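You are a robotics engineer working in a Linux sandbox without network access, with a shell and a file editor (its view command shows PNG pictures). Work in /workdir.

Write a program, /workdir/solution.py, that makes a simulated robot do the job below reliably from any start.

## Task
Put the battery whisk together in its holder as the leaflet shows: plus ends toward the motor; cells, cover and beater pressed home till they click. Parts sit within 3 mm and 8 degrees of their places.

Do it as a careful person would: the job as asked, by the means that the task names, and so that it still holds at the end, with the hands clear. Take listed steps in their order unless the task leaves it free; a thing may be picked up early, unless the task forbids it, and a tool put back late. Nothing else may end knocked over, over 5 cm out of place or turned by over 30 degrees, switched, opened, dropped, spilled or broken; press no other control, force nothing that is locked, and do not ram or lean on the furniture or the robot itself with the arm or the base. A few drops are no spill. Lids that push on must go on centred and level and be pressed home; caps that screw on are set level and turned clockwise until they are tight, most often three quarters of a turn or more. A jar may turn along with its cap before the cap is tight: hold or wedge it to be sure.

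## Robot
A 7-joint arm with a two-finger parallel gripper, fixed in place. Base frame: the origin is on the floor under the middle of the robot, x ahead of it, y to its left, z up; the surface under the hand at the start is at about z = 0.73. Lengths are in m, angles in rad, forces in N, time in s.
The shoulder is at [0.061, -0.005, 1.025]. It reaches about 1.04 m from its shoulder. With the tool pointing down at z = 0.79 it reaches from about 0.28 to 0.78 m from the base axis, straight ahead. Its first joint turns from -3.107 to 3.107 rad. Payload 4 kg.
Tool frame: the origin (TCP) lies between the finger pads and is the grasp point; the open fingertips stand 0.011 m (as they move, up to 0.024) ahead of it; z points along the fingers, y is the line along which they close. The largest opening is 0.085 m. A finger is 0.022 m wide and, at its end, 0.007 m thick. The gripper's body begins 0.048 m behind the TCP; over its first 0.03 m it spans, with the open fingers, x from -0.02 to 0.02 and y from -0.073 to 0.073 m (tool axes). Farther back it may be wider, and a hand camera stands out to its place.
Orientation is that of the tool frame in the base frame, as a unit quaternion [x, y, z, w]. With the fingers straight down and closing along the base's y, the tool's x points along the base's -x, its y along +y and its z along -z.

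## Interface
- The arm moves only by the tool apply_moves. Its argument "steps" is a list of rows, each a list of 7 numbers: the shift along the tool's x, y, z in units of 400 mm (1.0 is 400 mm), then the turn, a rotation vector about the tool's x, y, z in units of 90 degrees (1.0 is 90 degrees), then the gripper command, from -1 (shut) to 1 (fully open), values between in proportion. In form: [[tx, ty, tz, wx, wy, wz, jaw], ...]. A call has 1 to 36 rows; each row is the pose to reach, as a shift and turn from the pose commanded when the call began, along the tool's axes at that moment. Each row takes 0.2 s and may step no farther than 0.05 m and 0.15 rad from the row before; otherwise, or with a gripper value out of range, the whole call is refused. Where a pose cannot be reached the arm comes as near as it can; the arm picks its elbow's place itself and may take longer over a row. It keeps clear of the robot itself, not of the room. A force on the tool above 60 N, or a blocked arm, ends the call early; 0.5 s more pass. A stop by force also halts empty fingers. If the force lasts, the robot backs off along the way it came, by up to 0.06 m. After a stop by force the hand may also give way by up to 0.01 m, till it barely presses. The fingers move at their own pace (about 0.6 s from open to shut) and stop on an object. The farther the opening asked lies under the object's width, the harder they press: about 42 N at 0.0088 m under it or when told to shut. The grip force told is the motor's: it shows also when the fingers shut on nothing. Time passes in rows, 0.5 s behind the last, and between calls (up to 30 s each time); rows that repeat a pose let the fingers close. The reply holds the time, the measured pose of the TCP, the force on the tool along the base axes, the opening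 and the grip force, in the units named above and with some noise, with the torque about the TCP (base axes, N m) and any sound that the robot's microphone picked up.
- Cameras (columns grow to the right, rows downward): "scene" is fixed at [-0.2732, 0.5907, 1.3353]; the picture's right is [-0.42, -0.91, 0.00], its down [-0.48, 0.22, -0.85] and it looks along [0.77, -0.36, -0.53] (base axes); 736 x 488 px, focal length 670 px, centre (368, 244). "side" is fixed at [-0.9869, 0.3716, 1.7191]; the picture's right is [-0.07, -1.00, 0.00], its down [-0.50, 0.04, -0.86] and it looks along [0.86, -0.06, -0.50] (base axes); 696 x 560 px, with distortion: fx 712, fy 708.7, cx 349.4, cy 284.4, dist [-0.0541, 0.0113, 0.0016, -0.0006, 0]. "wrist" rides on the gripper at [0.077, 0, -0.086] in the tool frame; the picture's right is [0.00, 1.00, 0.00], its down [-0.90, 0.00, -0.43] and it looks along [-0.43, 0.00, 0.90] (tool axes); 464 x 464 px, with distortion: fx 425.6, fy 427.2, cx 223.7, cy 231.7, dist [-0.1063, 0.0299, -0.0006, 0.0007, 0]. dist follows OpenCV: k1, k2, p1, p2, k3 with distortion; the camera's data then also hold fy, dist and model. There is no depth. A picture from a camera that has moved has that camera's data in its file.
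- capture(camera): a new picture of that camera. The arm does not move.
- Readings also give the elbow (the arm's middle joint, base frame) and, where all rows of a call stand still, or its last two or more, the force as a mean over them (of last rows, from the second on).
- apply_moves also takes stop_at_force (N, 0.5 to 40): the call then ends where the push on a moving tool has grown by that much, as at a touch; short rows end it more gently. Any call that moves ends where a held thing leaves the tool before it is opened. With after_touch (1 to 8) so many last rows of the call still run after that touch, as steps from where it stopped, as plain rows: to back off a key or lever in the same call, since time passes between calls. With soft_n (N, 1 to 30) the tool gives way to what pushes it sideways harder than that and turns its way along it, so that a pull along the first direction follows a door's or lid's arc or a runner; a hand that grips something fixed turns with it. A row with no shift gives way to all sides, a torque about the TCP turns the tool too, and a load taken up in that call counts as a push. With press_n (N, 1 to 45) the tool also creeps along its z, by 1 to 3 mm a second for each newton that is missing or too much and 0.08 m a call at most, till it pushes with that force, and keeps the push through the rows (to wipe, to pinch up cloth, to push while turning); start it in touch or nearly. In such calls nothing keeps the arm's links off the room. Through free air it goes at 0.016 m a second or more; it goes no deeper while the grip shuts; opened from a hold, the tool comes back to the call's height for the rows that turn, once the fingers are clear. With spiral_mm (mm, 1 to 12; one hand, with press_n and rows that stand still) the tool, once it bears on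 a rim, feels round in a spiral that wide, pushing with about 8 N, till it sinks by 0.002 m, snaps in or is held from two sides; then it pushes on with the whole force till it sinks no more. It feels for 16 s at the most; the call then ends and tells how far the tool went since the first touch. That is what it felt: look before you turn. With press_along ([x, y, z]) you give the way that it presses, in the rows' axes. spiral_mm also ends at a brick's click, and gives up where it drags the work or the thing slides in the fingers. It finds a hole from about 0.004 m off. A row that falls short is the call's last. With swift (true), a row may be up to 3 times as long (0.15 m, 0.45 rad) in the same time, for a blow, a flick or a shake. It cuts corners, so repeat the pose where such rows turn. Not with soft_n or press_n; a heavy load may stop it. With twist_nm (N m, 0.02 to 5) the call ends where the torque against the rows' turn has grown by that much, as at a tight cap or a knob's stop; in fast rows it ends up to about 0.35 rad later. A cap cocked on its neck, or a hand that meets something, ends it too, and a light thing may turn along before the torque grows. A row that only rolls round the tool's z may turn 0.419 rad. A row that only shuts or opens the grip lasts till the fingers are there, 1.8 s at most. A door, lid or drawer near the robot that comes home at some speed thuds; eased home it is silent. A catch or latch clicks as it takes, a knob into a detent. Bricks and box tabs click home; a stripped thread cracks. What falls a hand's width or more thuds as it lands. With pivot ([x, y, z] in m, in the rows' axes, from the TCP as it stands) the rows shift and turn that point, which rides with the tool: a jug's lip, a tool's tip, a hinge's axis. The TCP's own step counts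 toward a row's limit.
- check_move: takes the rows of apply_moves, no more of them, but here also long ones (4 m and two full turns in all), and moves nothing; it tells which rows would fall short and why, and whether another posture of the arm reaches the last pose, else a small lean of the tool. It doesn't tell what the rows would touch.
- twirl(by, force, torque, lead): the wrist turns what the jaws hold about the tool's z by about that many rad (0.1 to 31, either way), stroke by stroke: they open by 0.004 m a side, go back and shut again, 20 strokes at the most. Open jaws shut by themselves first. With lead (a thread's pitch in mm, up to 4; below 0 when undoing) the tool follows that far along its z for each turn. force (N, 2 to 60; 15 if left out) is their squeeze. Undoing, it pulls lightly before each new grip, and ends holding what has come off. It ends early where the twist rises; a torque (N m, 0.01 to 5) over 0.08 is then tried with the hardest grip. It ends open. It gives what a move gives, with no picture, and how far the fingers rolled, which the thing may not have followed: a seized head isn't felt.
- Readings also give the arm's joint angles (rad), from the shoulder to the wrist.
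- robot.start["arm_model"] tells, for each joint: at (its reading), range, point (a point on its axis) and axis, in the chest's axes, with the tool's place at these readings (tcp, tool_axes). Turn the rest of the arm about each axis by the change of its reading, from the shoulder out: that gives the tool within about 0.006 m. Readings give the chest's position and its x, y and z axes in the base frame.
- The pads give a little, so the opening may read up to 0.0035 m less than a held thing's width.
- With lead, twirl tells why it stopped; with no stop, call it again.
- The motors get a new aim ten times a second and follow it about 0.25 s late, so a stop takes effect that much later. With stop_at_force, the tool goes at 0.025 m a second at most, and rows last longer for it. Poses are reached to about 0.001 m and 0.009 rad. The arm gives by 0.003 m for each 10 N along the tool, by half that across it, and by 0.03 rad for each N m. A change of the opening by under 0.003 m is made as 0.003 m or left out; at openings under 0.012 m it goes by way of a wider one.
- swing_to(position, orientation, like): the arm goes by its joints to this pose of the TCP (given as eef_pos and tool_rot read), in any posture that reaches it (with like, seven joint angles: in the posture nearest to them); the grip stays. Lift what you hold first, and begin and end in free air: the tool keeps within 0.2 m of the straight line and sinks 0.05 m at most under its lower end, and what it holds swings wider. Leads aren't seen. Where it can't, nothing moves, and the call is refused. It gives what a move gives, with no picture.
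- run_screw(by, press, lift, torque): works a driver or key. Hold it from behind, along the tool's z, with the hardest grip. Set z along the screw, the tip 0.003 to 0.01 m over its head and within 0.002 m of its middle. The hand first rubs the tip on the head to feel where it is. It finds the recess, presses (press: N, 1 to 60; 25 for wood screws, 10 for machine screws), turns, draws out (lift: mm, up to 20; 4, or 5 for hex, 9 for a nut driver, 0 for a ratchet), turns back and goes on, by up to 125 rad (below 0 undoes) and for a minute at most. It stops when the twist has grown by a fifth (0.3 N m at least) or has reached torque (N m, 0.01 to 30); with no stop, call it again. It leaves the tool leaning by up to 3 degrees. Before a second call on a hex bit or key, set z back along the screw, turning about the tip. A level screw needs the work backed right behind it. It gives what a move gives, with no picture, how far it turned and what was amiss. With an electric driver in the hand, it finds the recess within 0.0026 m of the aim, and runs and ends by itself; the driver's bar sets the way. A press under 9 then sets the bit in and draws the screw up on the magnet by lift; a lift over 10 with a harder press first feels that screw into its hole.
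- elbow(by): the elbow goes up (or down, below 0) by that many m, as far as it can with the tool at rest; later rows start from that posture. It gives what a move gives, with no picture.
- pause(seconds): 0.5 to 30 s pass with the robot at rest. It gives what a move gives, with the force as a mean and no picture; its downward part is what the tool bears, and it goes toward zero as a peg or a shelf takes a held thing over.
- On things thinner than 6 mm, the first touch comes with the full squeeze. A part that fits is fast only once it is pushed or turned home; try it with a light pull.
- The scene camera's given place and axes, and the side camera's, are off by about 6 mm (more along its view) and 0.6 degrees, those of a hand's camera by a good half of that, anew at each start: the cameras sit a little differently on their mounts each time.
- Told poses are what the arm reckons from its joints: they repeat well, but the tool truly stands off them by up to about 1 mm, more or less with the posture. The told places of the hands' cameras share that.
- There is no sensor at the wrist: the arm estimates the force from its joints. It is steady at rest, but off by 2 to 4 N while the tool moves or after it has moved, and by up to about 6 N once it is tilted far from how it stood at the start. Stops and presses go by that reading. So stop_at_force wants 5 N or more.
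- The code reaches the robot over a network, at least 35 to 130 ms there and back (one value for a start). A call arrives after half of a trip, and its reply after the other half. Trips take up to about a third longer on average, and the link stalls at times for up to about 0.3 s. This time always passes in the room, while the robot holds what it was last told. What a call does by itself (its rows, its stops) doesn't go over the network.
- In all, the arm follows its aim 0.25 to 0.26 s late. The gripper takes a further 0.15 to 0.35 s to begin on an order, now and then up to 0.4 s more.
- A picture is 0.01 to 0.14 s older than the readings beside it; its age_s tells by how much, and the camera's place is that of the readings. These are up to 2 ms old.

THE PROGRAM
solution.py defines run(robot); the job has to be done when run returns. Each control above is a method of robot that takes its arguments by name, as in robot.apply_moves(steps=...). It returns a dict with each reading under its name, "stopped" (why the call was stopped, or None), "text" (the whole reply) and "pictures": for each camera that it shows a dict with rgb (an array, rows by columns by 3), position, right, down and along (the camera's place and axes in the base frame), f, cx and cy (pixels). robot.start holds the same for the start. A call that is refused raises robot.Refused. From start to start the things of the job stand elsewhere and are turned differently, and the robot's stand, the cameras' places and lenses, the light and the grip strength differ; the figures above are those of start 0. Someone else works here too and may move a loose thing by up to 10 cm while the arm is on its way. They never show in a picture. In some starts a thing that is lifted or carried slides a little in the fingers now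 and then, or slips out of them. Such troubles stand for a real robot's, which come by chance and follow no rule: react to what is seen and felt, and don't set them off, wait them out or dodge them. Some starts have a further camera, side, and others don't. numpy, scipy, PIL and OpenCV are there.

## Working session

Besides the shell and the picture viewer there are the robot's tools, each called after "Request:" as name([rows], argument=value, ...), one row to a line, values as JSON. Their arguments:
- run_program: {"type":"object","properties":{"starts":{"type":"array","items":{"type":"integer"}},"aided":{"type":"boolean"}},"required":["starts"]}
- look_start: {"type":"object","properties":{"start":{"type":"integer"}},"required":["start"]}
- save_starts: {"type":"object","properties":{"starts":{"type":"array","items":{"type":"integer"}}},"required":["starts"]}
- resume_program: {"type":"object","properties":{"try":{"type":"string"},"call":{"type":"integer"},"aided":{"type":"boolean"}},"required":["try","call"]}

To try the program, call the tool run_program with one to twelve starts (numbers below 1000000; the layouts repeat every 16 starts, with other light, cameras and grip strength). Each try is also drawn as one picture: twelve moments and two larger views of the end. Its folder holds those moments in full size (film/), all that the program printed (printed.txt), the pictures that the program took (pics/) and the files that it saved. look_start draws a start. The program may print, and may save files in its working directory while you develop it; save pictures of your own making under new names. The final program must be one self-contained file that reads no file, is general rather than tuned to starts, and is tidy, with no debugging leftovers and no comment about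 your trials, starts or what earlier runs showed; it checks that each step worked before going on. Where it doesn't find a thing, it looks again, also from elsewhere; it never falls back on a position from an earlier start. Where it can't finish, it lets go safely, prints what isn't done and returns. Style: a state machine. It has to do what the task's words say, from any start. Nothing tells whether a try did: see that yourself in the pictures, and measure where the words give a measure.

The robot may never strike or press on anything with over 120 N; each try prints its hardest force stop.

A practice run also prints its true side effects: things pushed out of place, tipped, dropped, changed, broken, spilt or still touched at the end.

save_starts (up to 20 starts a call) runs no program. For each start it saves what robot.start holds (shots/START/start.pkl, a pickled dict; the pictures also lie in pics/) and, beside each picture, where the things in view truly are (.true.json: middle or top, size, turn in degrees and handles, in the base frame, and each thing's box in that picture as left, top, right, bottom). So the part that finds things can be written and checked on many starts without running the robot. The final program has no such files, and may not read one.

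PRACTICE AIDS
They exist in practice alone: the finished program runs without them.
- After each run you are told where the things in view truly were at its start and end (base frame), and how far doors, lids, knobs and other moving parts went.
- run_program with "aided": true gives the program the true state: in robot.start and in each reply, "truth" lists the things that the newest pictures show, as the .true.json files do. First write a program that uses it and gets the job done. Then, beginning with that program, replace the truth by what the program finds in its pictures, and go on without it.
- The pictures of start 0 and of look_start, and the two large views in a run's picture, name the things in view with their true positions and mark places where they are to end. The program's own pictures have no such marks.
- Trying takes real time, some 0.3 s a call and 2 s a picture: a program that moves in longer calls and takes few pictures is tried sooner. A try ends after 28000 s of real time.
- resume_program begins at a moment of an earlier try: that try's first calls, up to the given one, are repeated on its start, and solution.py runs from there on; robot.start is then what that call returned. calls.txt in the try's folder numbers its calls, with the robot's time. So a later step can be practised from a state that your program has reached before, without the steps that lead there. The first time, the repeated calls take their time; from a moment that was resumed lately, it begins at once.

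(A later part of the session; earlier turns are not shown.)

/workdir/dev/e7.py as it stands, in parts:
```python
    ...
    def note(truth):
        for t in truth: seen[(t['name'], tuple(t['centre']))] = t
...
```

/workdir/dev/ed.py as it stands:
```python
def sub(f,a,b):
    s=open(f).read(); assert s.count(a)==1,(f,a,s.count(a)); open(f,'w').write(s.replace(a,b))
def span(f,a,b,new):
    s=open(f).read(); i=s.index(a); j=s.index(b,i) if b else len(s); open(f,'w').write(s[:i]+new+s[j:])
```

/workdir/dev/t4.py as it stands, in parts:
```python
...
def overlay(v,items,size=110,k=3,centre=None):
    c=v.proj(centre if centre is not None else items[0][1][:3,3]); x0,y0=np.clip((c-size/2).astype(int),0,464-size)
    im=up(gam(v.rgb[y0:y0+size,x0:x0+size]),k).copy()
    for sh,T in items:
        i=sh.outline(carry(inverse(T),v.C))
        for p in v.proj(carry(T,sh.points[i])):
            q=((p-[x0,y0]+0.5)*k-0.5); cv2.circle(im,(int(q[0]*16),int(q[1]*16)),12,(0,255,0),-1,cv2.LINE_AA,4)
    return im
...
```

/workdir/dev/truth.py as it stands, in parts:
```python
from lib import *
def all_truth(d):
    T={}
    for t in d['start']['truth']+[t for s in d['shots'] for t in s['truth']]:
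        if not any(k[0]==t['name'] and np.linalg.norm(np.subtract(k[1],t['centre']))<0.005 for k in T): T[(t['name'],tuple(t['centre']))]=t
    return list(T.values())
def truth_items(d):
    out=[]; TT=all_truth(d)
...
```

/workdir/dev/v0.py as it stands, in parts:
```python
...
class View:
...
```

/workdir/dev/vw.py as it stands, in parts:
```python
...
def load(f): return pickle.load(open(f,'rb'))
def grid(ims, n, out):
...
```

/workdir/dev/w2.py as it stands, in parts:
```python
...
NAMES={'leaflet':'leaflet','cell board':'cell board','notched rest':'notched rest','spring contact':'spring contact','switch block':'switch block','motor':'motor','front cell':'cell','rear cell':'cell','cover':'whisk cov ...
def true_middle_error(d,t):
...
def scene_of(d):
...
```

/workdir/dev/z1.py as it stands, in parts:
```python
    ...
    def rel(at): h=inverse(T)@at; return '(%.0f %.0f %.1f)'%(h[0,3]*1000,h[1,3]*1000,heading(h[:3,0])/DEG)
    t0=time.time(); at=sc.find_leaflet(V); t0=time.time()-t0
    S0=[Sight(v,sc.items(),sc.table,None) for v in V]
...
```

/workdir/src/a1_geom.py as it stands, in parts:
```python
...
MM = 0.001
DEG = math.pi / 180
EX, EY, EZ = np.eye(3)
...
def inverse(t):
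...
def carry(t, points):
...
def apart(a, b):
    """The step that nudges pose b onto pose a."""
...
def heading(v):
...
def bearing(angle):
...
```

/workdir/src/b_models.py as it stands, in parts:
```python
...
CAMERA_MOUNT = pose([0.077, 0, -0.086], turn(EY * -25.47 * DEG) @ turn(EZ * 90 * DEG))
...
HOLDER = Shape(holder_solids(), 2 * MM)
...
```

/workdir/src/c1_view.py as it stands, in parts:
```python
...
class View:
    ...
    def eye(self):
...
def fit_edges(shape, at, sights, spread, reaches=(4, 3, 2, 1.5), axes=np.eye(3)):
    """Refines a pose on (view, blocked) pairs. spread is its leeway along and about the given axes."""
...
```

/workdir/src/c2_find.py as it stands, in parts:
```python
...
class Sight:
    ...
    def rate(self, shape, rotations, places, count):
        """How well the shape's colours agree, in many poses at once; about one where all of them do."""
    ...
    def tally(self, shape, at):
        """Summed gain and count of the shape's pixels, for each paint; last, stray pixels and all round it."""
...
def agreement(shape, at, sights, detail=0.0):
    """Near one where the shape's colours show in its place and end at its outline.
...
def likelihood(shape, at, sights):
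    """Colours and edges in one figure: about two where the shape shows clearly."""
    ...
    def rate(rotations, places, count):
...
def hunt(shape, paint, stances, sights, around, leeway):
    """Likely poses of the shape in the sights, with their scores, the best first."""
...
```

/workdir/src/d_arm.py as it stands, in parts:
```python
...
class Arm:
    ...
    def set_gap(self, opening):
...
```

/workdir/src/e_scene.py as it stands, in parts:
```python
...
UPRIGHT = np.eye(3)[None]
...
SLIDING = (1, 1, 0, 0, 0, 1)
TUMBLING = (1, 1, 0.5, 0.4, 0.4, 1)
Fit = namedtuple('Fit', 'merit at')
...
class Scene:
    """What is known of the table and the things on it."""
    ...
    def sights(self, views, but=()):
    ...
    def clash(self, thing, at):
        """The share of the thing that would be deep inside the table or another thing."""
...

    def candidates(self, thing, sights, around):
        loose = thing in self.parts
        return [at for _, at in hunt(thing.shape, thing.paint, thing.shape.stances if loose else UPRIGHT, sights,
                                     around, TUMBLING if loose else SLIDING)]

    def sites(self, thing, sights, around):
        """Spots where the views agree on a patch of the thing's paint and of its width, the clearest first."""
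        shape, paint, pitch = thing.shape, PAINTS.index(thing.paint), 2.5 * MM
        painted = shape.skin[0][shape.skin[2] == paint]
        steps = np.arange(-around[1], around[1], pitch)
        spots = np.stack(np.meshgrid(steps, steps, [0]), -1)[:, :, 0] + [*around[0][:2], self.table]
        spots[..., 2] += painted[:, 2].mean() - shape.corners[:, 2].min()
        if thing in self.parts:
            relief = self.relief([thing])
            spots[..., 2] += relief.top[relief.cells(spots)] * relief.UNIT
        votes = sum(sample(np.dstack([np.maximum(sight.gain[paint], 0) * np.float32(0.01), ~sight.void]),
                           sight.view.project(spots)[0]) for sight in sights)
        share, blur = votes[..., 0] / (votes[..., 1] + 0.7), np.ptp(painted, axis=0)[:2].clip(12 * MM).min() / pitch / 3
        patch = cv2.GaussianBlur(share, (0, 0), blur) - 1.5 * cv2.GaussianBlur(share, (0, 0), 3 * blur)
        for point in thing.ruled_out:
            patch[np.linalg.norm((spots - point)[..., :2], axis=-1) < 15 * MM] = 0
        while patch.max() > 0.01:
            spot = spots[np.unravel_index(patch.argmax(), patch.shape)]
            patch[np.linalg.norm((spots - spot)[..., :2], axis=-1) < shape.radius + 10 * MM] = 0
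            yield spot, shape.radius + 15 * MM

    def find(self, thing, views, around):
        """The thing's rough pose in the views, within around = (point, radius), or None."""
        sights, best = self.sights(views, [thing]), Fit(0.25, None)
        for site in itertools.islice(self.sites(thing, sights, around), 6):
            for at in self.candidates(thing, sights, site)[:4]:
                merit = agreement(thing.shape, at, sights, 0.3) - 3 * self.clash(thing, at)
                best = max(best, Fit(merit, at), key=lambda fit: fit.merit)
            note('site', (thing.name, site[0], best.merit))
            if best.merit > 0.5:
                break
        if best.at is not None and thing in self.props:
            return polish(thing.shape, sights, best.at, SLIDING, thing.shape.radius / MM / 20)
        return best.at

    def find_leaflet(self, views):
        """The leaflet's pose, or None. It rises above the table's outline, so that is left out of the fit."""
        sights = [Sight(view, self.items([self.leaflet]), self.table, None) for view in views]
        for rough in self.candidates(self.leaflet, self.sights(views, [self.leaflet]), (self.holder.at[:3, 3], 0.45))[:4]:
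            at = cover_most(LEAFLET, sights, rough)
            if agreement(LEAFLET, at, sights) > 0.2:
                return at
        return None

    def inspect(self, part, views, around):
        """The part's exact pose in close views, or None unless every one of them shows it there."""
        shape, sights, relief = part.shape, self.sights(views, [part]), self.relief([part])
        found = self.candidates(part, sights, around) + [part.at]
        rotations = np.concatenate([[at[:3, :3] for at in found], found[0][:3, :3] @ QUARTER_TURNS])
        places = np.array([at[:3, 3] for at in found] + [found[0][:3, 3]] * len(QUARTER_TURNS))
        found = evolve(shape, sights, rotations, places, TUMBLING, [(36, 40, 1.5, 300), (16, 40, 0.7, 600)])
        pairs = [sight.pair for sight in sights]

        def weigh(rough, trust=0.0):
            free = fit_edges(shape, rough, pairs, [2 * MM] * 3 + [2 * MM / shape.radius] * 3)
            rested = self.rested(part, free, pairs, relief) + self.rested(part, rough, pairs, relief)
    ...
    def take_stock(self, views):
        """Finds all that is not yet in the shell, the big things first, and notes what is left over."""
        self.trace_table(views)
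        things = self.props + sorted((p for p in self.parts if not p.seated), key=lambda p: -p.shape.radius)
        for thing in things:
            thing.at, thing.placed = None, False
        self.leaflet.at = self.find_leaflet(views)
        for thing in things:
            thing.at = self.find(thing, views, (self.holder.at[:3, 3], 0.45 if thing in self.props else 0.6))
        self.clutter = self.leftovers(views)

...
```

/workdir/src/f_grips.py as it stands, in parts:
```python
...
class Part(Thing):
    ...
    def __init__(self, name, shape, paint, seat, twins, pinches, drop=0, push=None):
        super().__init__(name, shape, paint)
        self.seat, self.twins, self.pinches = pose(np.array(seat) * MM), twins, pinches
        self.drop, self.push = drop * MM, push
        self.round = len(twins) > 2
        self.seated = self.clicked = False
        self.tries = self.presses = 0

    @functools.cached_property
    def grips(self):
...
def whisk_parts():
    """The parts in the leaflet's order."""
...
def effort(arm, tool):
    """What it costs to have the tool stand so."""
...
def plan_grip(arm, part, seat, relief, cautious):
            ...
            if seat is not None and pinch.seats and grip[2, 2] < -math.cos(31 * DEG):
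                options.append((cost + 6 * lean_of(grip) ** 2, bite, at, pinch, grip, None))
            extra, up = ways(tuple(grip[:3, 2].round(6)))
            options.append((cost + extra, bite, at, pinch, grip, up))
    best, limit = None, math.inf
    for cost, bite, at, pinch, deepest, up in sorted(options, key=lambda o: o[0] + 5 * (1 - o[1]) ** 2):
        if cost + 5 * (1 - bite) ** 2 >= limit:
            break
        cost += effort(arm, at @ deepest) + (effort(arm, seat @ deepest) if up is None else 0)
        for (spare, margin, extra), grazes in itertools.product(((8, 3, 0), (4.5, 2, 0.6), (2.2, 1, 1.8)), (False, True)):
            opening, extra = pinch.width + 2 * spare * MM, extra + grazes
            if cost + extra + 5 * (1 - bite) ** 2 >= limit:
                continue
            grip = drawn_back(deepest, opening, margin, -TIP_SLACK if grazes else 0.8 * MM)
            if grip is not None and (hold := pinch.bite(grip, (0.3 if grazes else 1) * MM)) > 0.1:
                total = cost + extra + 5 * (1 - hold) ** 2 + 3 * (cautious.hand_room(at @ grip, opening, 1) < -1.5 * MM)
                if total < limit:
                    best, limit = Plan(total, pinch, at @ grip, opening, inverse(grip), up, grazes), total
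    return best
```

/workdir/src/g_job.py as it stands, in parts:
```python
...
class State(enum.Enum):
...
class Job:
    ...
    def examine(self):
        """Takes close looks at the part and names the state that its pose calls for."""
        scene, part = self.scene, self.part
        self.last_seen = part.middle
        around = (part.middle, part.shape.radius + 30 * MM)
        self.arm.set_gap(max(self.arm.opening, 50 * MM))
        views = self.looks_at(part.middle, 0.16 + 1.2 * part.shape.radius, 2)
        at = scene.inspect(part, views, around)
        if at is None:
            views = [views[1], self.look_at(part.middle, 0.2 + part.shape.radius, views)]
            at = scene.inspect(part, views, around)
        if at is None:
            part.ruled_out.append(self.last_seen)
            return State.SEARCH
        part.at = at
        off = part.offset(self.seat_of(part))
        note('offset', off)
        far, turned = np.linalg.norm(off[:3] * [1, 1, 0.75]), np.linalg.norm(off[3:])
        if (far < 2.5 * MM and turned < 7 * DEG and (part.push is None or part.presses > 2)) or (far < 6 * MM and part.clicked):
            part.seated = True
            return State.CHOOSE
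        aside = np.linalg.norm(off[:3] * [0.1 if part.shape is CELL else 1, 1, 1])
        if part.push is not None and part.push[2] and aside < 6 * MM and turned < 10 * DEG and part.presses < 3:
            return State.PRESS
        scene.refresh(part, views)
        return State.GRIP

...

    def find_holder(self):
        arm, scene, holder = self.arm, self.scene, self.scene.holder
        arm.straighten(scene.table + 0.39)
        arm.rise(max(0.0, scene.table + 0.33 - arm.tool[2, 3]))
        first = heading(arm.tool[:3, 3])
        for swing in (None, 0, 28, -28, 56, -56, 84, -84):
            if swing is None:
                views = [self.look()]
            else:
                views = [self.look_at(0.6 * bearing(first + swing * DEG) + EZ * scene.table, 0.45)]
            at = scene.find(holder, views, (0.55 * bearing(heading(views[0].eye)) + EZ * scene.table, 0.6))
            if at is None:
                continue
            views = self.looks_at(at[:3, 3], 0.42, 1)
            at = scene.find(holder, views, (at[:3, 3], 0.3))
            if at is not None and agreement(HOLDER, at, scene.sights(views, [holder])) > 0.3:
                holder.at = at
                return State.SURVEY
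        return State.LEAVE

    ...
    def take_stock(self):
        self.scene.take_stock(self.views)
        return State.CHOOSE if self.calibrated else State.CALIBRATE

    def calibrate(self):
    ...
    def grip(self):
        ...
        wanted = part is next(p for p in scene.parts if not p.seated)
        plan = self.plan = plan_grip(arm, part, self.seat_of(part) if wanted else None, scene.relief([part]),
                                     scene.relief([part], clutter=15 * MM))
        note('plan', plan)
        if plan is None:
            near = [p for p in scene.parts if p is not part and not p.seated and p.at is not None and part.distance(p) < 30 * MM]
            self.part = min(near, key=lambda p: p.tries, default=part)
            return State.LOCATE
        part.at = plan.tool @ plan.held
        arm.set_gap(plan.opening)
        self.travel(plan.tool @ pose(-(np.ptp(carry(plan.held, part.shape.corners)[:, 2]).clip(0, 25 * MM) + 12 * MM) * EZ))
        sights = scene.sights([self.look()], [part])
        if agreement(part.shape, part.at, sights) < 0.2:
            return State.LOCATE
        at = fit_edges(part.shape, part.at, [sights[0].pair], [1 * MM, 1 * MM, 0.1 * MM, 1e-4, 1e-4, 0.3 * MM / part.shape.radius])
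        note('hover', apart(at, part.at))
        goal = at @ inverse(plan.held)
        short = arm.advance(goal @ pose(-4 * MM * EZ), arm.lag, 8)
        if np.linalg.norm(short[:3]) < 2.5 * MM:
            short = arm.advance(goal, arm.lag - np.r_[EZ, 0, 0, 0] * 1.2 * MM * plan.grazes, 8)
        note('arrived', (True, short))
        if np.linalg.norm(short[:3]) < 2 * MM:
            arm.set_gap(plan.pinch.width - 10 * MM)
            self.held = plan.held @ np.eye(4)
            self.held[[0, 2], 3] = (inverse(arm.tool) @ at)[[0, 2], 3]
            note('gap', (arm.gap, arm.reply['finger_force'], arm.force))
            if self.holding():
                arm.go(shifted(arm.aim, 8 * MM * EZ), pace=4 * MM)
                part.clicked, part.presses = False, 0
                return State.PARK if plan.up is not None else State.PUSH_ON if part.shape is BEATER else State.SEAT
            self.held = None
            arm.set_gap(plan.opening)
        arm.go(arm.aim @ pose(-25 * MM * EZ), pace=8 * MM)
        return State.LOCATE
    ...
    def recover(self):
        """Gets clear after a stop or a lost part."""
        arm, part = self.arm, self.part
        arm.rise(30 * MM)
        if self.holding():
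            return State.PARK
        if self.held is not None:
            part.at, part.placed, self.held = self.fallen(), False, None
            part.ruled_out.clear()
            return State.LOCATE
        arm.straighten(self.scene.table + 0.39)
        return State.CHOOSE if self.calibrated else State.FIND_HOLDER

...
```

```bash
cd /workdir && cat > /tmp/e.py <<'E'
from ed import *
G='src/g_job.py'
sub(G, """        if agreement(part.shape, part.at, sights) < 0.2:
            return State.LOCATE
        at = fit_edges(part.shape, part.at, [sights[0].pair], [1 * MM, 1 * MM, 0.1 * MM, 1e-4, 1e-4, 0.3 * MM / part.shape.radius])
""", """        spread = [1 * MM, 1 * MM, 0.1 * MM, 1e-4, 1e-4, 0.3 * MM / part.shape.radius]
        at = fit_edges(part.shape, part.at, [sights[0].pair], spread)
        if likelihood(part.shape, at, sights) < 0.8:
            return State.LOCATE
""")
sub(G, """            arm.set_gap(plan.pinch.width - 10 * MM)
            self.held = plan.held @ np.eye(4)
            self.held[[0, 2], 3] = (inverse(arm.tool) @ at)[[0, 2], 3]
""", """            self.held = plan.held.copy()
            arm.set_gap(plan.pinch.width - 10 * MM)
            self.held[[0, 2], 3] = (inverse(arm.tool) @ at)[[0, 2], 3]
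""")
sub(G, """        part.at = plan.tool @ plan.held
        arm.set_gap(plan.opening)
""", """        part.at = plan.tool @ plan.held
        part.tried.append(plan.tool)
        arm.set_gap(plan.opening)
""")
sub(G, """        self.last_seen = part.middle
        around =""", """        self.last_seen = part.middle
        part.ruled_out.append(self.last_seen)
        around =""")
sub(G, """            part.ruled_out.append(self.last_seen)
            return State.SEARCH
        part.at = at
""", """            return State.SEARCH
        part.at = at
        part.ruled_out.pop()
""")
sub(G, "return State.CHOOSE if self.calibrated else State.FIND_HOLDER", "return State.SURVEY if self.calibrated else State.FIND_HOLDER")
sub(G, """        return State.CHOOSE if self.calibrated else State.CALIBRATE
""", """        if self.scene.leaflet.at is None and self.surveys < 3:
            return State.SURVEY
        return State.CHOOSE if self.calibrated else State.CALIBRATE
""")
sub('src/e_scene.py', '''        """The leaflet's pose, or None. It rises above the table's outline, so that is left out of the fit."""''', '''        """Looks for the leaflet. It rises above the table's outline, so that is left out of the fit."""''')
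sub('src/e_scene.py', """                return at
        return None

    def inspect""", """                self.leaflet.at = at
                return

    def inspect""")
sub('src/e_scene.py', "self.leaflet.at = self.find_leaflet(views)", "self.find_leaflet(views)")
F='src/f_grips.py'
sub(F, """        self.tries = self.presses = 0
""", """        self.tries = self.presses = 0
        self.tried = []
""")
sub(F, """        cost += effort(arm, at @ deepest) + (effort(arm, seat @ deepest) if up is None else 0)
""", """        cost += effort(arm, at @ deepest) + (effort(arm, seat @ deepest) if up is None else 0)
        cost += sum(np.linalg.norm(apart(at @ deepest, tool) / np.repeat([12 * MM, 20 * DEG], 3)) < 1 for tool in part.tried)
""")
E
./py /tmp/e.py; sed -i 's/at=sc.find_leaflet(V); t0/sc.find_leaflet(V); at=sc.leaflet.at; t0/' dev/z1.py; ./mk; ./py dev/w2.py '023_start81' x | cut -c1-250
```

```text
t81 11s 694 cell 2/0.72; notc 3/0.38#1; spri 1/0.53; swit 1/0.47; moto 1/0.51; fron 3/0.52; rear 3/0.66; cover MISSING; beat BAD 291/0.47#2
```

View /workdir/view/o.png

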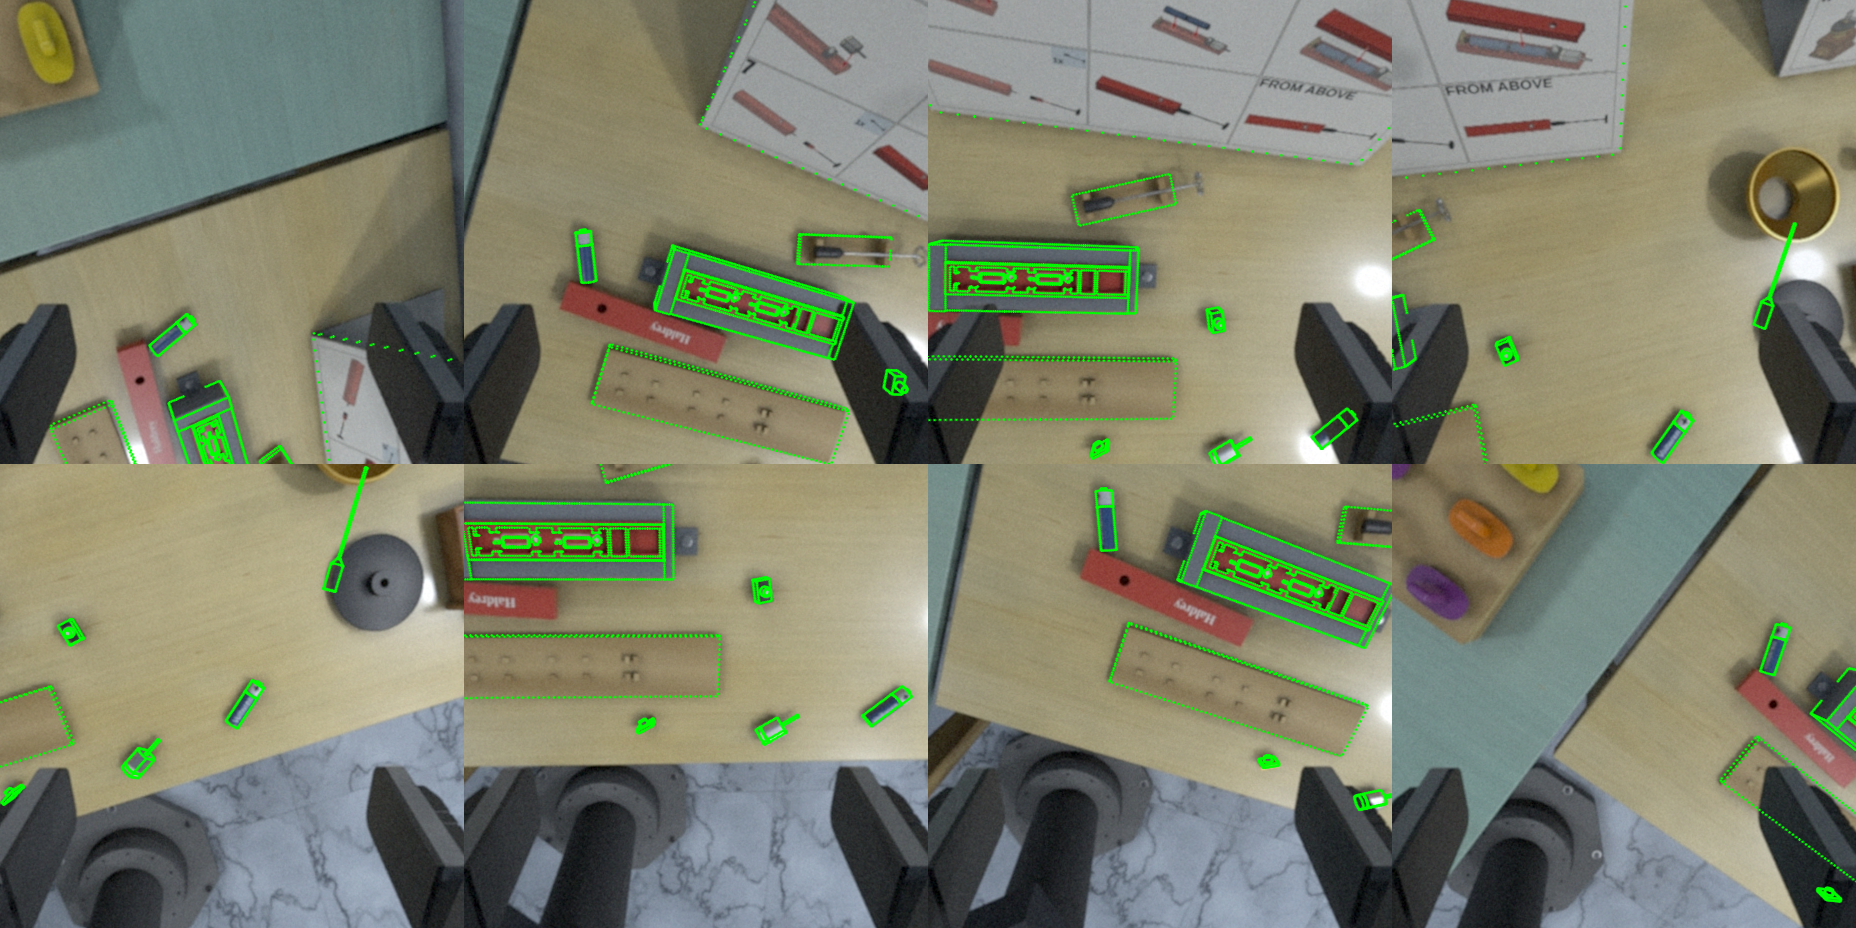

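```bash
cd /workdir && cat > dev/z4.py <<'E'
from w2 import *
run=glob.glob('/workdir/runs/'+sys.argv[1])[0]; d=load(run+'/data.pkl'); sc=scene_of(d)
V=[View(s['pic'],d['mount'],s['gap']) for s in d['shots'] if s['tag'] in('survey','calibrate')][:12]
sc.take_stock(V); H=sc.holder.at
for name in sys.argv[2:]:
    p=next(p for p in sc.parts if p.name==name); p.at=None; S=sc.sights(V,[p])
    T=[T for n,_,T in truth_items(d) if n==NAMES[name]][0]
    print(name,'true',(inverse(H)@T)[:3,3]*1000,'ag %.2f/%.2f'%(agreement(p.shape,T,S,0.3),agreement(p.shape,T,S)),'clash',sc.clash(p,T),'lik %.2f'%likelihood(p.shape,T,S))
    print(sum(s.tally(p.shape,T) for s in S).round())
    for site in itertools.islice(sc.sites(p,S,(H[:3,3],0.6)),6):
        print('  site',carry(inverse(H),site[0])*1000,*['| %s %.0f %.2f %.2f l%.2f'%(((inverse(H)@a)[:3,3]*1000).round(),heading((inverse(T)@a)[:3,0])/DEG,agreement(p.shape,a,S,0.3),sc.clash(p,a),likelihood(p.shape,a,S)) for a in sc.candidates(p,S,site)[:3]])
E
./py dev/z4.py 023_start81 cover beater
```

```text
cover true [-100.31  -50.14  -17.52] ag 0.46/0.56 clash 0.0 lik 0.73
[[    0.     0. 45974.     0.     0.     0.     0.     0.    25.     0.     0.     0.     0.  4363.]
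 [    0.     0. 61211.     0.     0.     0.     0.     0.   394.     0.     0.     0.     0. 23248.]]
  site [-31.29 -53.34 -15.92] | [-95. -47. -23.] -1 -0.03 0.40 l0.11 | [-99. -46. -14.] 178 0.06 0.10 l0.29 | [-97. -50. -23.] 177 0.02 0.38 l0.12
  site [-167.49  -45.88  -15.86] | [-96. -48. -15.] -1 0.10 0.07 l0.29 | [-100.  -45.  -16.] 178 0.06 0.12 l0.22 | [-100.  -47.  -21.] -2 -0.05 0.33 l0.08
beater true [47.21 69.51 -3.46] ag 0.25/0.27 clash 0.0 lik 0.69
[[    0.     0.     0.     0.     0.     0.     0.  3073.     0.     0.   186.     0.     0.  1124.]
 [    0.     0.     0.     0.     0.     0.     0.  6468.     0.     0.  2692.     0.     0. 14066.]]
  site [47.03 69.43 -9.17] | [50. 70. -7.] 1 0.40 0.00 l0.97 | [50. 70. -9.] 0 0.38 0.01 l0.90 | [50. 70. -9.] 1 0.38 0.01 l0.87
  site [424.88 -59.32 -14.42] | [426. -66. -30.] 50 0.24 0.37 l0.44 | [426. -65. -25.] 47 0.38 0.21 l0.55 | [426. -66. -25.] 50 0.35 0.15 l0.54
  site [-101.86  281.84  -13.92] | [-93. 296. -22.] -111 0.29 0.00 l0.78 | [-93. 293. -23.] -111 0.30 0.02 l0.81 | [-99. 188. -22.] 74 0.29 0.01 l0.66
  site [-109.61  173.92  -14.02] | [-99. 187. -23.] 74 0.33 0.02 l0.65 | [-99. 186. -21.] 74 0.32 0.00 l0.61 | [-99. 188. -22.] 74 0.27 0.00 l0.56
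  site [ 289.76 -157.93  -14.47] | [ 266. -219.   -6.] -133 -0.41 0.00 l-0.17 | [ 308. -158.  -30.] -139 -0.26 0.51 l-0.08 | [ 302. -159.  -29.] -132 -0.22 0.26 l-0.01
  site [-102.24  -29.31  -14.21] | [-60.  29. -29.] -9 0.26 0.72 l0.71 | [-69.  29. -21.] -11 0.20 0.16 l0.64 | [-57.  29. -20.] -10 0.18 0.15 l0.64
```

```bash
cd /workdir && cat > dev/z5.py <<'E'
from w2 import *
import pickle
rows=[]
for run in sorted(glob.glob('/workdir/runs/'+sys.argv[1])):
    d=load(run+'/data.pkl'); sc=scene_of(d)
    V=[View(s['pic'],d['mount'],s['gap']) for s in d['shots'] if s['tag'] in('survey','calibrate')][:12]
    sc.take_stock(V); H=sc.holder.at; out=[]
    keep={p.name:p.at for p in sc.parts}
    for p in sc.parts: p.at=None
    for p in sorted(sc.parts,key=lambda p:-p.shape.radius):
        S=sc.sights(V,[p]); pairs=[s.pair for s in S]; res=[]
        for site in itertools.islice(sc.sites(p,S,(H[:3,3],0.6)),6):
            C=sc.candidates(p,S,site)[:4]
            if not C: continue
            old=max(agreement(p.shape,a,S,0.3)-3*sc.clash(p,a) for a in C)
            R=[fit_edges(p.shape,a,pairs,[3*MM]*3+[2*MM/p.shape.radius]*3,(5,3,2)) for a in C[:2]]
            new=[likelihood(p.shape,a,S)-3*sc.clash(p,a) for a in C[:4]+R]
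            p.at=(C[:4]+R)[int(np.argmax(new))]; e=np.linalg.norm(true_middle_error(d,p)); res.append((e<12,old,max(new[:len(C)]),max(new)))
        p.at=keep[p.name]
        res=np.array(res,float); t=res[res[:,0]>0,1:].max(0,initial=-1); f=res[res[:,0]==0,1:].max(0,initial=-1)
        rows.append((run[-2:],p.name,t,f))
pickle.dump(rows,open(sys.argv[2],'wb'))
E
(./py dev/z5.py '022*' /tmp/r1.pkl & ./py dev/z5.py '023*' /tmp/r2.pkl; wait); ./py - <<'E'
import pickle,numpy as np
np.set_printoptions(precision=2,suppress=True,linewidth=200)
R=pickle.load(open('/tmp/r1.pkl','rb'))+pickle.load(open('/tmp/r2.pkl','rb'))
for n in dict.fromkeys(r[1] for r in R):
    t=np.array([r[2] for r in R if r[1]==n]); f=np.array([r[3] for r in R if r[1]==n])
    print(n,'true min',t.min(0),'mean',t.mean(0),'false max',f.max(0),'margin min',(t-f).min(0))
E
```

```text
cover true min [0.22 0.57 0.57] mean [0.52 0.87 1.13] false max [0.02 0.35 0.7 ] margin min [0.33 0.36 0.08]
beater true min [0.36 1.09 1.51] mean [0.53 1.55 1.79] false max [0.39 0.76 0.76] margin min [0.09 0.34 0.75]
front cell true min [0.56 1.32 1.41] mean [0.67 1.69 1.9 ] false max [0.35 0.72 0.76] margin min [0.32 0.77 0.77]
rear cell true min [0.52 1.36 1.46] mean [0.64 1.74 1.88] false max [0.35 0.67 0.73] margin min [0.31 0.78 0.79]
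motor true min [0.52 1.14 1.16] mean [0.58 1.5  1.65] false max [0.54 0.88 1.  ] margin min [0.05 0.61 0.59]
switch block true min [0.42 1.11 1.18] mean [0.55 1.5  1.75] false max [0.46 0.78 0.89] margin min [0.07 0.43 0.4 ]
spring contact true min [0.44 1.18 1.35] mean [0.54 1.46 1.7 ] false max [0.31 0.83 0.92] margin min [0.19 0.43 0.6 ]
```

```bash
cd /workdir && cat > /tmp/e.py <<'E'
from ed import *
span('src/e_scene.py', """        sights, best = self.sights(views, [thing]), Fit(0.25, None)""", """        if best.at is not None and thing in self.props:""", """        shape, sights, best = thing.shape, self.sights(views, [thing]), Fit(0.45, None)
        pairs, spread = [sight.pair for sight in sights], [3 * MM] * 3 + [2 * MM / shape.radius] * 3
        for site in itertools.islice(self.sites(thing, sights, around), 6):
            found = self.candidates(thing, sights, site)[:4]
            if thing in self.parts:
                found += [fit_edges(shape, at, pairs, spread, (5, 3, 2)) for at in found[:2]]
            fits = [Fit(likelihood(shape, at, sights) - 3 * self.clash(thing, at), at) for at in found]
            best = max([best] + fits, key=lambda fit: fit.merit)
            note('site', (thing.name, site[0], best.merit))
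            if best.merit > 1.1:
                break
""")
E
cat dev/ed.py; ./py /tmp/e.py; grep -n -A22 "def find(self" src/e_scene.py
```

```text
def sub(f,a,b):
    s=open(f).read(); assert s.count(a)==1,(f,a,s.count(a)); open(f,'w').write(s.replace(a,b))
def span(f,a,b,new):
    s=open(f).read(); i=s.index(a); j=s.index(b,i) if b else len(s); open(f,'w').write(s[:i]+new+s[j:])
143:    def find(self, thing, views, around):
144-        """The thing's rough pose in the views, within around = (point, radius), or None."""
145-        shape, sights, best = thing.shape, self.sights(views, [thing]), Fit(0.45, None)
146-        pairs, spread = [sight.pair for sight in sights], [3 * MM] * 3 + [2 * MM / shape.radius] * 3
147-        for site in itertools.islice(self.sites(thing, sights, around), 6):
148-            found = self.candidates(thing, sights, site)[:4]
149-            if thing in self.parts:
150-                found += [fit_edges(shape, at, pairs, spread, (5, 3, 2)) for at in found[:2]]
151-            fits = [Fit(likelihood(shape, at, sights) - 3 * self.clash(thing, at), at) for at in found]
152-            best = max([best] + fits, key=lambda fit: fit.merit)
153-            note('site', (thing.name, site[0], best.merit))
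154-            if best.merit > 1.1:
155-                break
156-        if best.at is not None and thing in self.props:
157-            return polish(thing.shape, sights, best.at, SLIDING, thing.shape.radius / MM / 20)
158-        return best.at
159-
160-    def find_leaflet(self, views):
161-        """Looks for the leaflet. It rises above the table's outline, so that is left out of the fit."""
162-        sights = [Sight(view, self.items([self.leaflet]), self.table, None) for view in views]
163-        for rough in self.candidates(self.leaflet, self.sights(views, [self.leaflet]), (self.holder.at[:3, 3], 0.45))[:4]:
164-            at = cover_most(LEAFLET, sights, rough)
165-            if agreement(LEAFLET, at, sights) > 0.2:
```

```bash
cd /workdir && (./py dev/w2.py '02[13]*' > /tmp/o1 2>&1 & (./py dev/w2.py '022*'; ./py dev/w2.py '015*') > /tmp/o2 2>&1; wait); cat /tmp/o1 /tmp/o2 | cut -c1-220; cat > dev/z6.py <<'E'
from w2 import *
for run in sorted(glob.glob('/workdir/runs/'+sys.argv[1])):
    d=load(run+'/data.pkl'); H=d['things']['holder']
    if H is None: continue
    out=[]
    for s in [s for s in d['shots'] if s['tag']=='find_holder']:
        sc=Scene(whisk_parts()); V=[View(s['pic'],CAMERA_MOUNT,s['gap'])]; NOTES['sites']=[]
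        at=sc.find(sc.holder,V,(0.55*bearing(heading(V[0].eye))+EZ*sc.table,0.6))
        out.append('-' if at is None else '%.0f/%.2f/%.2f'%(np.linalg.norm((at-H)[:3,3])*1000,NOTES['sites'][-1][2],agreement(HOLDER,at,sc.sights(V,[sc.holder]))))
    print(run[-2:],*out,end=';  ')
E
./py dev/z6.py '02[1-3]*'
```

```text
t64 13s 861 cell 2/1.48; notc 3/1.11#1; spri 2/1.55; swit 1/1.56; moto 3/1.75; fron 1/2.09#1; rear 2/2.19#1; cove 1/1.16; beat 3/1.51#1
t66 11s 1260 cell 2/1.58; notc 2/1.26; spri 3/1.78; swit 2/2.00; moto 3/1.67; fron 2/1.70; rear 3/1.96; cove 2/1.24; beat 2/1.81
t67 13s 1185 cell 1/1.48; notc 1/1.24; spri 1/1.73; swit 1/1.63; moto 3/1.67; fron 1/1.64; rear 3/1.61; cove 1/1.27; beat 1/1.61#1
t69 11s 2545 cell 3/1.51; notc 4/1.40; spri 2/1.72; swit 2/1.73; moto 4/1.77; fron 4/2.06; rear 4/1.53; cove 2/1.20; beat 4/1.60
t71 12s 2011 cell 3/1.50; notc 2/1.31; spri BAD 293/1.18; swit 2/1.72; moto 2/1.69; fron 3/1.75; rear 2/1.75; cove 2/1.21; beat 2/1.72
t72 13s 1129 cell 2/1.74; notc 2/1.31; spri 2/1.89; swit 4/1.93; moto 5/1.63; fron 5/2.08; rear 3/1.90; cove 3/0.83; beat 3/1.79#1
t80 13s 2602 cell 2/1.57; notc 1/1.15; spri 3/1.57#1; swit 2/1.48; moto 3/1.59; fron 3/2.03#1; rear 3/2.19#1; cove 1/1.20; beat 2/1.79#1
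t81 14s 600 cell 2/1.25; notc 3/0.97; spri 2/1.35; swit 2/1.17; moto 3/1.14; fron 3/1.42; rear 3/1.43; cover MISSING; beat 3/1.52#1
t91 13s 268 cell 1/1.20; notc 1/1.07; spri 1/1.68; swit 1/1.71; moto 2/1.66; fron 2/1.82; rear 2/1.64; cove 1/1.18; beat 0/1.78#1
t93 13s 225 cell 2/1.65; notc 2/1.33; spri 2/1.88; swit 2/2.00; moto 2/1.71; fron 1/1.82; rear 1/2.06; cove 2/1.26; beat 2/1.95#1
t94 12s 398 cell 2/1.48; notc 2/1.31; spri 3/1.64; swit 1/1.79; moto 3/1.64; fron 3/1.89; rear 2/1.90; cove 7/0.62#1; beat 2/1.79
t95 12s 1201 cell 1/1.65; notc 1/1.40; spri 2/1.76; swit 2/1.96; moto 2/1.75; fron 1/1.96; rear 3/1.94; cove 4/1.20; beat 3/1.84#1
t82 12s 2658 cell 2/1.80; notc 2/1.51; spri 2/1.93; swit 1/1.84; moto 3/1.71; fron 2/1.77; rear 1/1.91; cove 3/1.74; beat 2/2.07#1
t84 13s 1911 cell 6/1.61; notc 2/1.53; spri 3/1.76; swit 1/1.74; moto 3/1.58; fron 3/1.68; rear 3/1.78; cove 4/0.75#1; beat 2/1.86
t86 11s 1993 cell 1/1.52; notc 2/1.12; spri 4/1.57; swit 2/1.63; moto 4/1.52; fron 4/1.41; rear 1/1.76; cove 2/1.13; beat 3/1.69
t89 12s 1448 cell 1/1.87; notc 2/1.46; spri 0/1.85; swit 1/2.08; moto 2/1.82; fron 2/1.69; rear 3/2.01; cove 0/1.18; beat 1/1.86#1
t90 11s 664 cell 5/1.51; notc 2/1.23; spri 1/1.77; swit 2/1.85; moto 2/1.71; fron 2/1.61; rear 3/1.78; cove 3/1.10; beat 2/1.97
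t92 13s 874 cell 3/1.54; notc 0/0.98; spri 2/1.78; swit 1/1.76; moto 2/1.74; fron 2/1.84; rear 2/2.15; cove 2/1.17; beat 1/1.78
t48 18s 888 cell 1/1.39; notc 4/1.09#1; spri 2/1.35; swit 3/1.46; moto 3/1.52; fron 1/1.92#1; rear 3/2.20#1; cove 2/0.98#1; beat 2/1.36#1
t52 11s 2524 cell 2/1.31; notc 3/1.22; spri 2/1.71; swit 2/1.96; moto 4/1.69; fron 2/2.00; rear 2/2.10; cove 2/1.56; beat 2/1.87
t59 11s 569 cell 2/1.42; notc 1/1.14; spri 1/1.80; swit 1/1.93; moto 2/1.73; fron 1/1.76; rear 2/2.06; cove 2/1.27; beat 2/1.99
t61 13s 663 cell 3/1.52; notc 3/1.06; spri 2/1.74; swit 3/2.06; moto 4/1.73; fron 4/2.11; rear 4/1.81; cove 3/1.30#1; beat 1/1.74
t62 11s 388 cell 2/1.40; notc 1/1.30; spri 2/1.68; swit 1/2.06; moto 2/1.64; fron 2/1.84; rear 2/1.99; cove 2/1.20; beat 2/2.09
t63 12s 205 cell 3/1.66; notc 1/1.35; spri 2/1.60; swit 2/2.08; moto 3/1.88; fron 1/1.88; rear 3/2.06; cove 2/1.28; beat 3/1.83#1
64 - - 4/1.52/0.72 4/1.38/0.69;  66 3/2.03/0.77 3/1.46/0.68;  67 - - 3/1.31/0.68 5/1.27/0.66;  69 6/1.44/0.70 4/1.62/0.73;  71 5/0.85/0.54 3/1.68/0.77;  72 6/1.31/0.66 3/1.36/0.68;  82 6/1.55/0.68 3/1.50/0.63;  84 4/1.44/0.66 2/1.25/0.62;  86 7/2.07/0.75 6/2.11/0.78;  89 1/1.91/0.76 3/1.66/0.72;  90 37/0.78/0.16 4/1.49/0.68;  92 17/0.77/0.33 4/1.68/0.75;  80 - - 2/1.75/0.75 9/1.16/0.55;  81 - - 5/1.45/0.54 4/1.47/0.60;  91 9/1.30/0.69 5/1.41/0.74;  93 5/1.57/0.60 3/1.29/0.64;  94 12/1.11/0.53 7/1.19/0.68;  95 9/1.71/0.73 8/1.81/0.76;  
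```

```bash
cd /workdir && cat > /tmp/e.py <<'E'
from ed import *
F='src/e_scene.py'
span(F, "    def candidates(self", "    def sites(self", '''    def candidates(self, thing, sights, around, leeway=SLIDING):
        stances = thing.shape.stances if thing in self.parts else UPRIGHT
        return [at for _, at in hunt(thing.shape, thing.paint, stances, sights, around, leeway)]

''')
span(F, "            found = self.candidates(thing, sights, site)[:4]", "            fits = [Fit(likelihood(shape, at, sights) - 3 * self.clash(thing", '''            found = self.candidates(thing, sights, site)[:3]
            if thing in self.parts:
                found = self.candidates(thing, sights, site, TUMBLING)[:2] + found
                found += [fit_edges(shape, at, pairs, spread, (5, 3, 2)) for at in found[:3]]
''')
sub(F, "if best.merit > 1.1:", "if best.merit > 1.3:")
sub(F, "found = self.candidates(part, sights, around) + [part.at]", "found = self.candidates(part, sights, around, TUMBLING) + [part.at]")
E
./py /tmp/e.py; (./py dev/w2.py '023*' > /tmp/o1 2>&1 & (./py dev/w2.py '021*71'; ./py dev/w2.py '023*81'; ./py dev/w2.py '022*84'; ./py dev/w2.py '014*') > /tmp/o2 2>&1; wait); cat /tmp/o1 /tmp/o2 | cut -c1-220
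```

```text
t80 20s 2602 cell 2/1.50; notc 0/1.17#1; spri 3/1.55#1; swit 2/1.48; moto 3/1.60; fron 3/2.19#1; rear 2/2.25#1; cove 1/1.20; beat 2/1.79#1
t81 19s 403 cell 1/1.33; notc 4/0.91; spri 2/1.34; swit 3/1.19; moto 2/1.33; fron 3/1.52; rear 3/1.45; cove 9/0.48#1; beat 3/1.51
t91 15s 267 cell 2/1.30; notc 1/1.10#3; spri 1/1.68; swit 1/1.71; moto 2/1.68; fron 2/1.82; rear 2/1.63; cove 2/1.25#1; beat 0/1.79#1
t93 16s 225 cell 2/1.84; notc 3/1.16#2; spri 2/1.88; swit 2/2.01; moto 2/1.71; fron 1/1.82; rear 1/2.07; cove 2/1.31#1; beat 2/1.95#1
t94 13s 329 cell 2/1.52; notc 2/1.37; spri 3/1.65; swit 1/1.79; moto 3/1.64; fron 3/1.89; rear 2/1.88; cove 2/1.15; beat 2/1.76
t95 14s 1189 cell 2/1.48; notc 1/1.51; spri 2/1.76; swit 2/1.96; moto 2/1.75; fron 1/1.96; rear 3/1.94; cove 2/1.26; beat 6/1.73#1
t71 16s 2026 cell 2/1.59; notc 2/1.43; spri 3/1.68#1; swit 2/1.72; moto 3/1.70; fron 3/1.78; rear 2/1.76; cove 2/1.21#1; beat 3/1.32
t81 20s 599 cell 2/1.31; notc 3/1.00#1; spri 1/1.34; swit 3/1.18; moto 1/1.31; fron 3/1.41; rear 3/1.45; cover MISSING; beat 3/1.44
t84 17s 1908 cell 1/1.67; notc 4/1.56; spri 3/1.76; swit 1/1.73; moto 3/1.53; fron 1/1.85; rear 2/1.76; cove 1/1.03#1; beat 2/1.85
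t48 18s 986 cell 3/1.46; notc 3/1.16#1; spri 2/1.49; swit 3/1.54; moto 3/1.53; fron 1/1.98#1; rear 2/2.19#1; cove BAD 10/0.85; beat 2/1.49#1
t49 16s 249 cell 2/1.50#1; notc 0/1.25; spri 1/1.94; swit 1/2.04; moto 2/1.70; fron 1/2.04; rear 2/2.20; cove 1/1.23#1; beat 1/1.91
t52 18s 2525 cell 2/1.29#1; notc 4/1.19#1; spri 3/1.52; swit 3/1.78; moto 4/1.55; fron 3/1.86; rear 2/1.75; cove 3/1.23#1; beat 3/1.72
t58 13s 680 cell 2/1.54; notc 3/1.03; spri 2/1.89; swit 2/1.80; moto 2/1.75; fron 3/1.80; rear 3/1.64; cove 3/1.30#1; beat 3/1.80#1
```

```bash
cd /workdir && cat > dev/z4.py <<'E'
from w2 import *
run=glob.glob('/workdir/runs/'+sys.argv[1])[0]; d=load(run+'/data.pkl'); sc=scene_of(d)
V=[View(s['pic'],d['mount'],s['gap']) for s in d['shots'] if s['tag'] in('survey','calibrate')][:12]
sc.take_stock(V); H=sc.holder.at
for name in sys.argv[2:]:
    p=next(p for p in sc.parts if p.name==name); p.at=None; S=sc.sights(V,[p]); pairs=[s.pair for s in S]
    T=[s['fit'] for s in d['shots'] if s['part']==name and 'fit' in s][0]
    def row(a): print('   ',((inverse(H)@a)[:3,3]*1000).round(1),a[2,:3],'%.1f'%(heading((inverse(T)@a)[:3,0])/DEG),'rate %.2f ag %.2f clash %.2f lik %.2f'%(sum(s.rate(p.shape,a[None,:3,:3],a[None,:3,3],700)[0] for s in S),agreement(p.shape,a,S),sc.clash(p,a),likelihood(p.shape,a,S)))
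    row(T); row(fit_edges(p.shape,T,pairs,[3*MM]*3+[2*MM/p.shape.radius]*3,(5,3,2)))
    print([round(likelihood(p.shape,T,[s]),2) for s in S])
    for site in itertools.islice(sc.sites(p,S,(H[:3,3],0.6)),1):
        for lw in (SLIDING,TUMBLING):
            for a in sc.candidates(p,S,site,lw)[:4]: row(a)
    grid([overlay(v,[(p.shape,T)],464,1) for v in V[8:]+[V[1],V[6]]],3,'o')
E
./py dev/z4.py 023_start81 cover
```

```text
    [-99.  -49.4 -18. ] [-0.  0.  1.] 0.0 rate 4.88 ag 0.61 clash 0.00 lik 1.03
    [-99.1 -49.  -18.3] [-0.01  0.04  1.  ] 0.2 rate 4.85 ag 0.64 clash 0.00 lik 1.41
[np.float64(0.17), np.float64(1.01), np.float64(0.82), np.float64(0.0), np.float64(0.0), np.float64(0.36), np.float64(1.85), np.float64(0.77), np.float64(0.92), np.float64(1.01), np.float64(1.31), np.float64(0.59)]
    [-99.6 -44.3 -12. ] [ 0. -1.  0.] -179.9 rate 5.16 ag 0.29 clash 0.00 lik 0.26
    [-98.5 -43.6 -12. ] [ 0. -1.  0.] -0.5 rate 5.15 ag 0.30 clash 0.00 lik 0.50
    [-99.2 -46.1 -12. ] [0. 1. 0.] 178.8 rate 5.09 ag 0.18 clash 0.00 lik 0.19
    [-100.7  -49.2  -17.9] [-0.  0. -1.] 0.3 rate 5.08 ag 0.61 clash 0.00 lik 0.83
    [-97.5 -45.6 -19.9] [-0.02 -1.   -0.06] -1.0 rate 5.37 ag 0.14 clash 0.34 lik 0.26
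    [-99.4 -48.  -19.7] [ 0.   -1.    0.06] 179.3 rate 5.31 ag 0.06 clash 0.33 lik -0.03
    [-97.1 -48.6 -19.9] [ 0.02  1.   -0.03] 178.2 rate 5.22 ag 0.07 clash 0.31 lik 0.03
    [-99.  -44.3 -14.8] [0.   1.   0.02] 0.0 rate 5.13 ag 0.29 clash 0.00 lik 0.36
```

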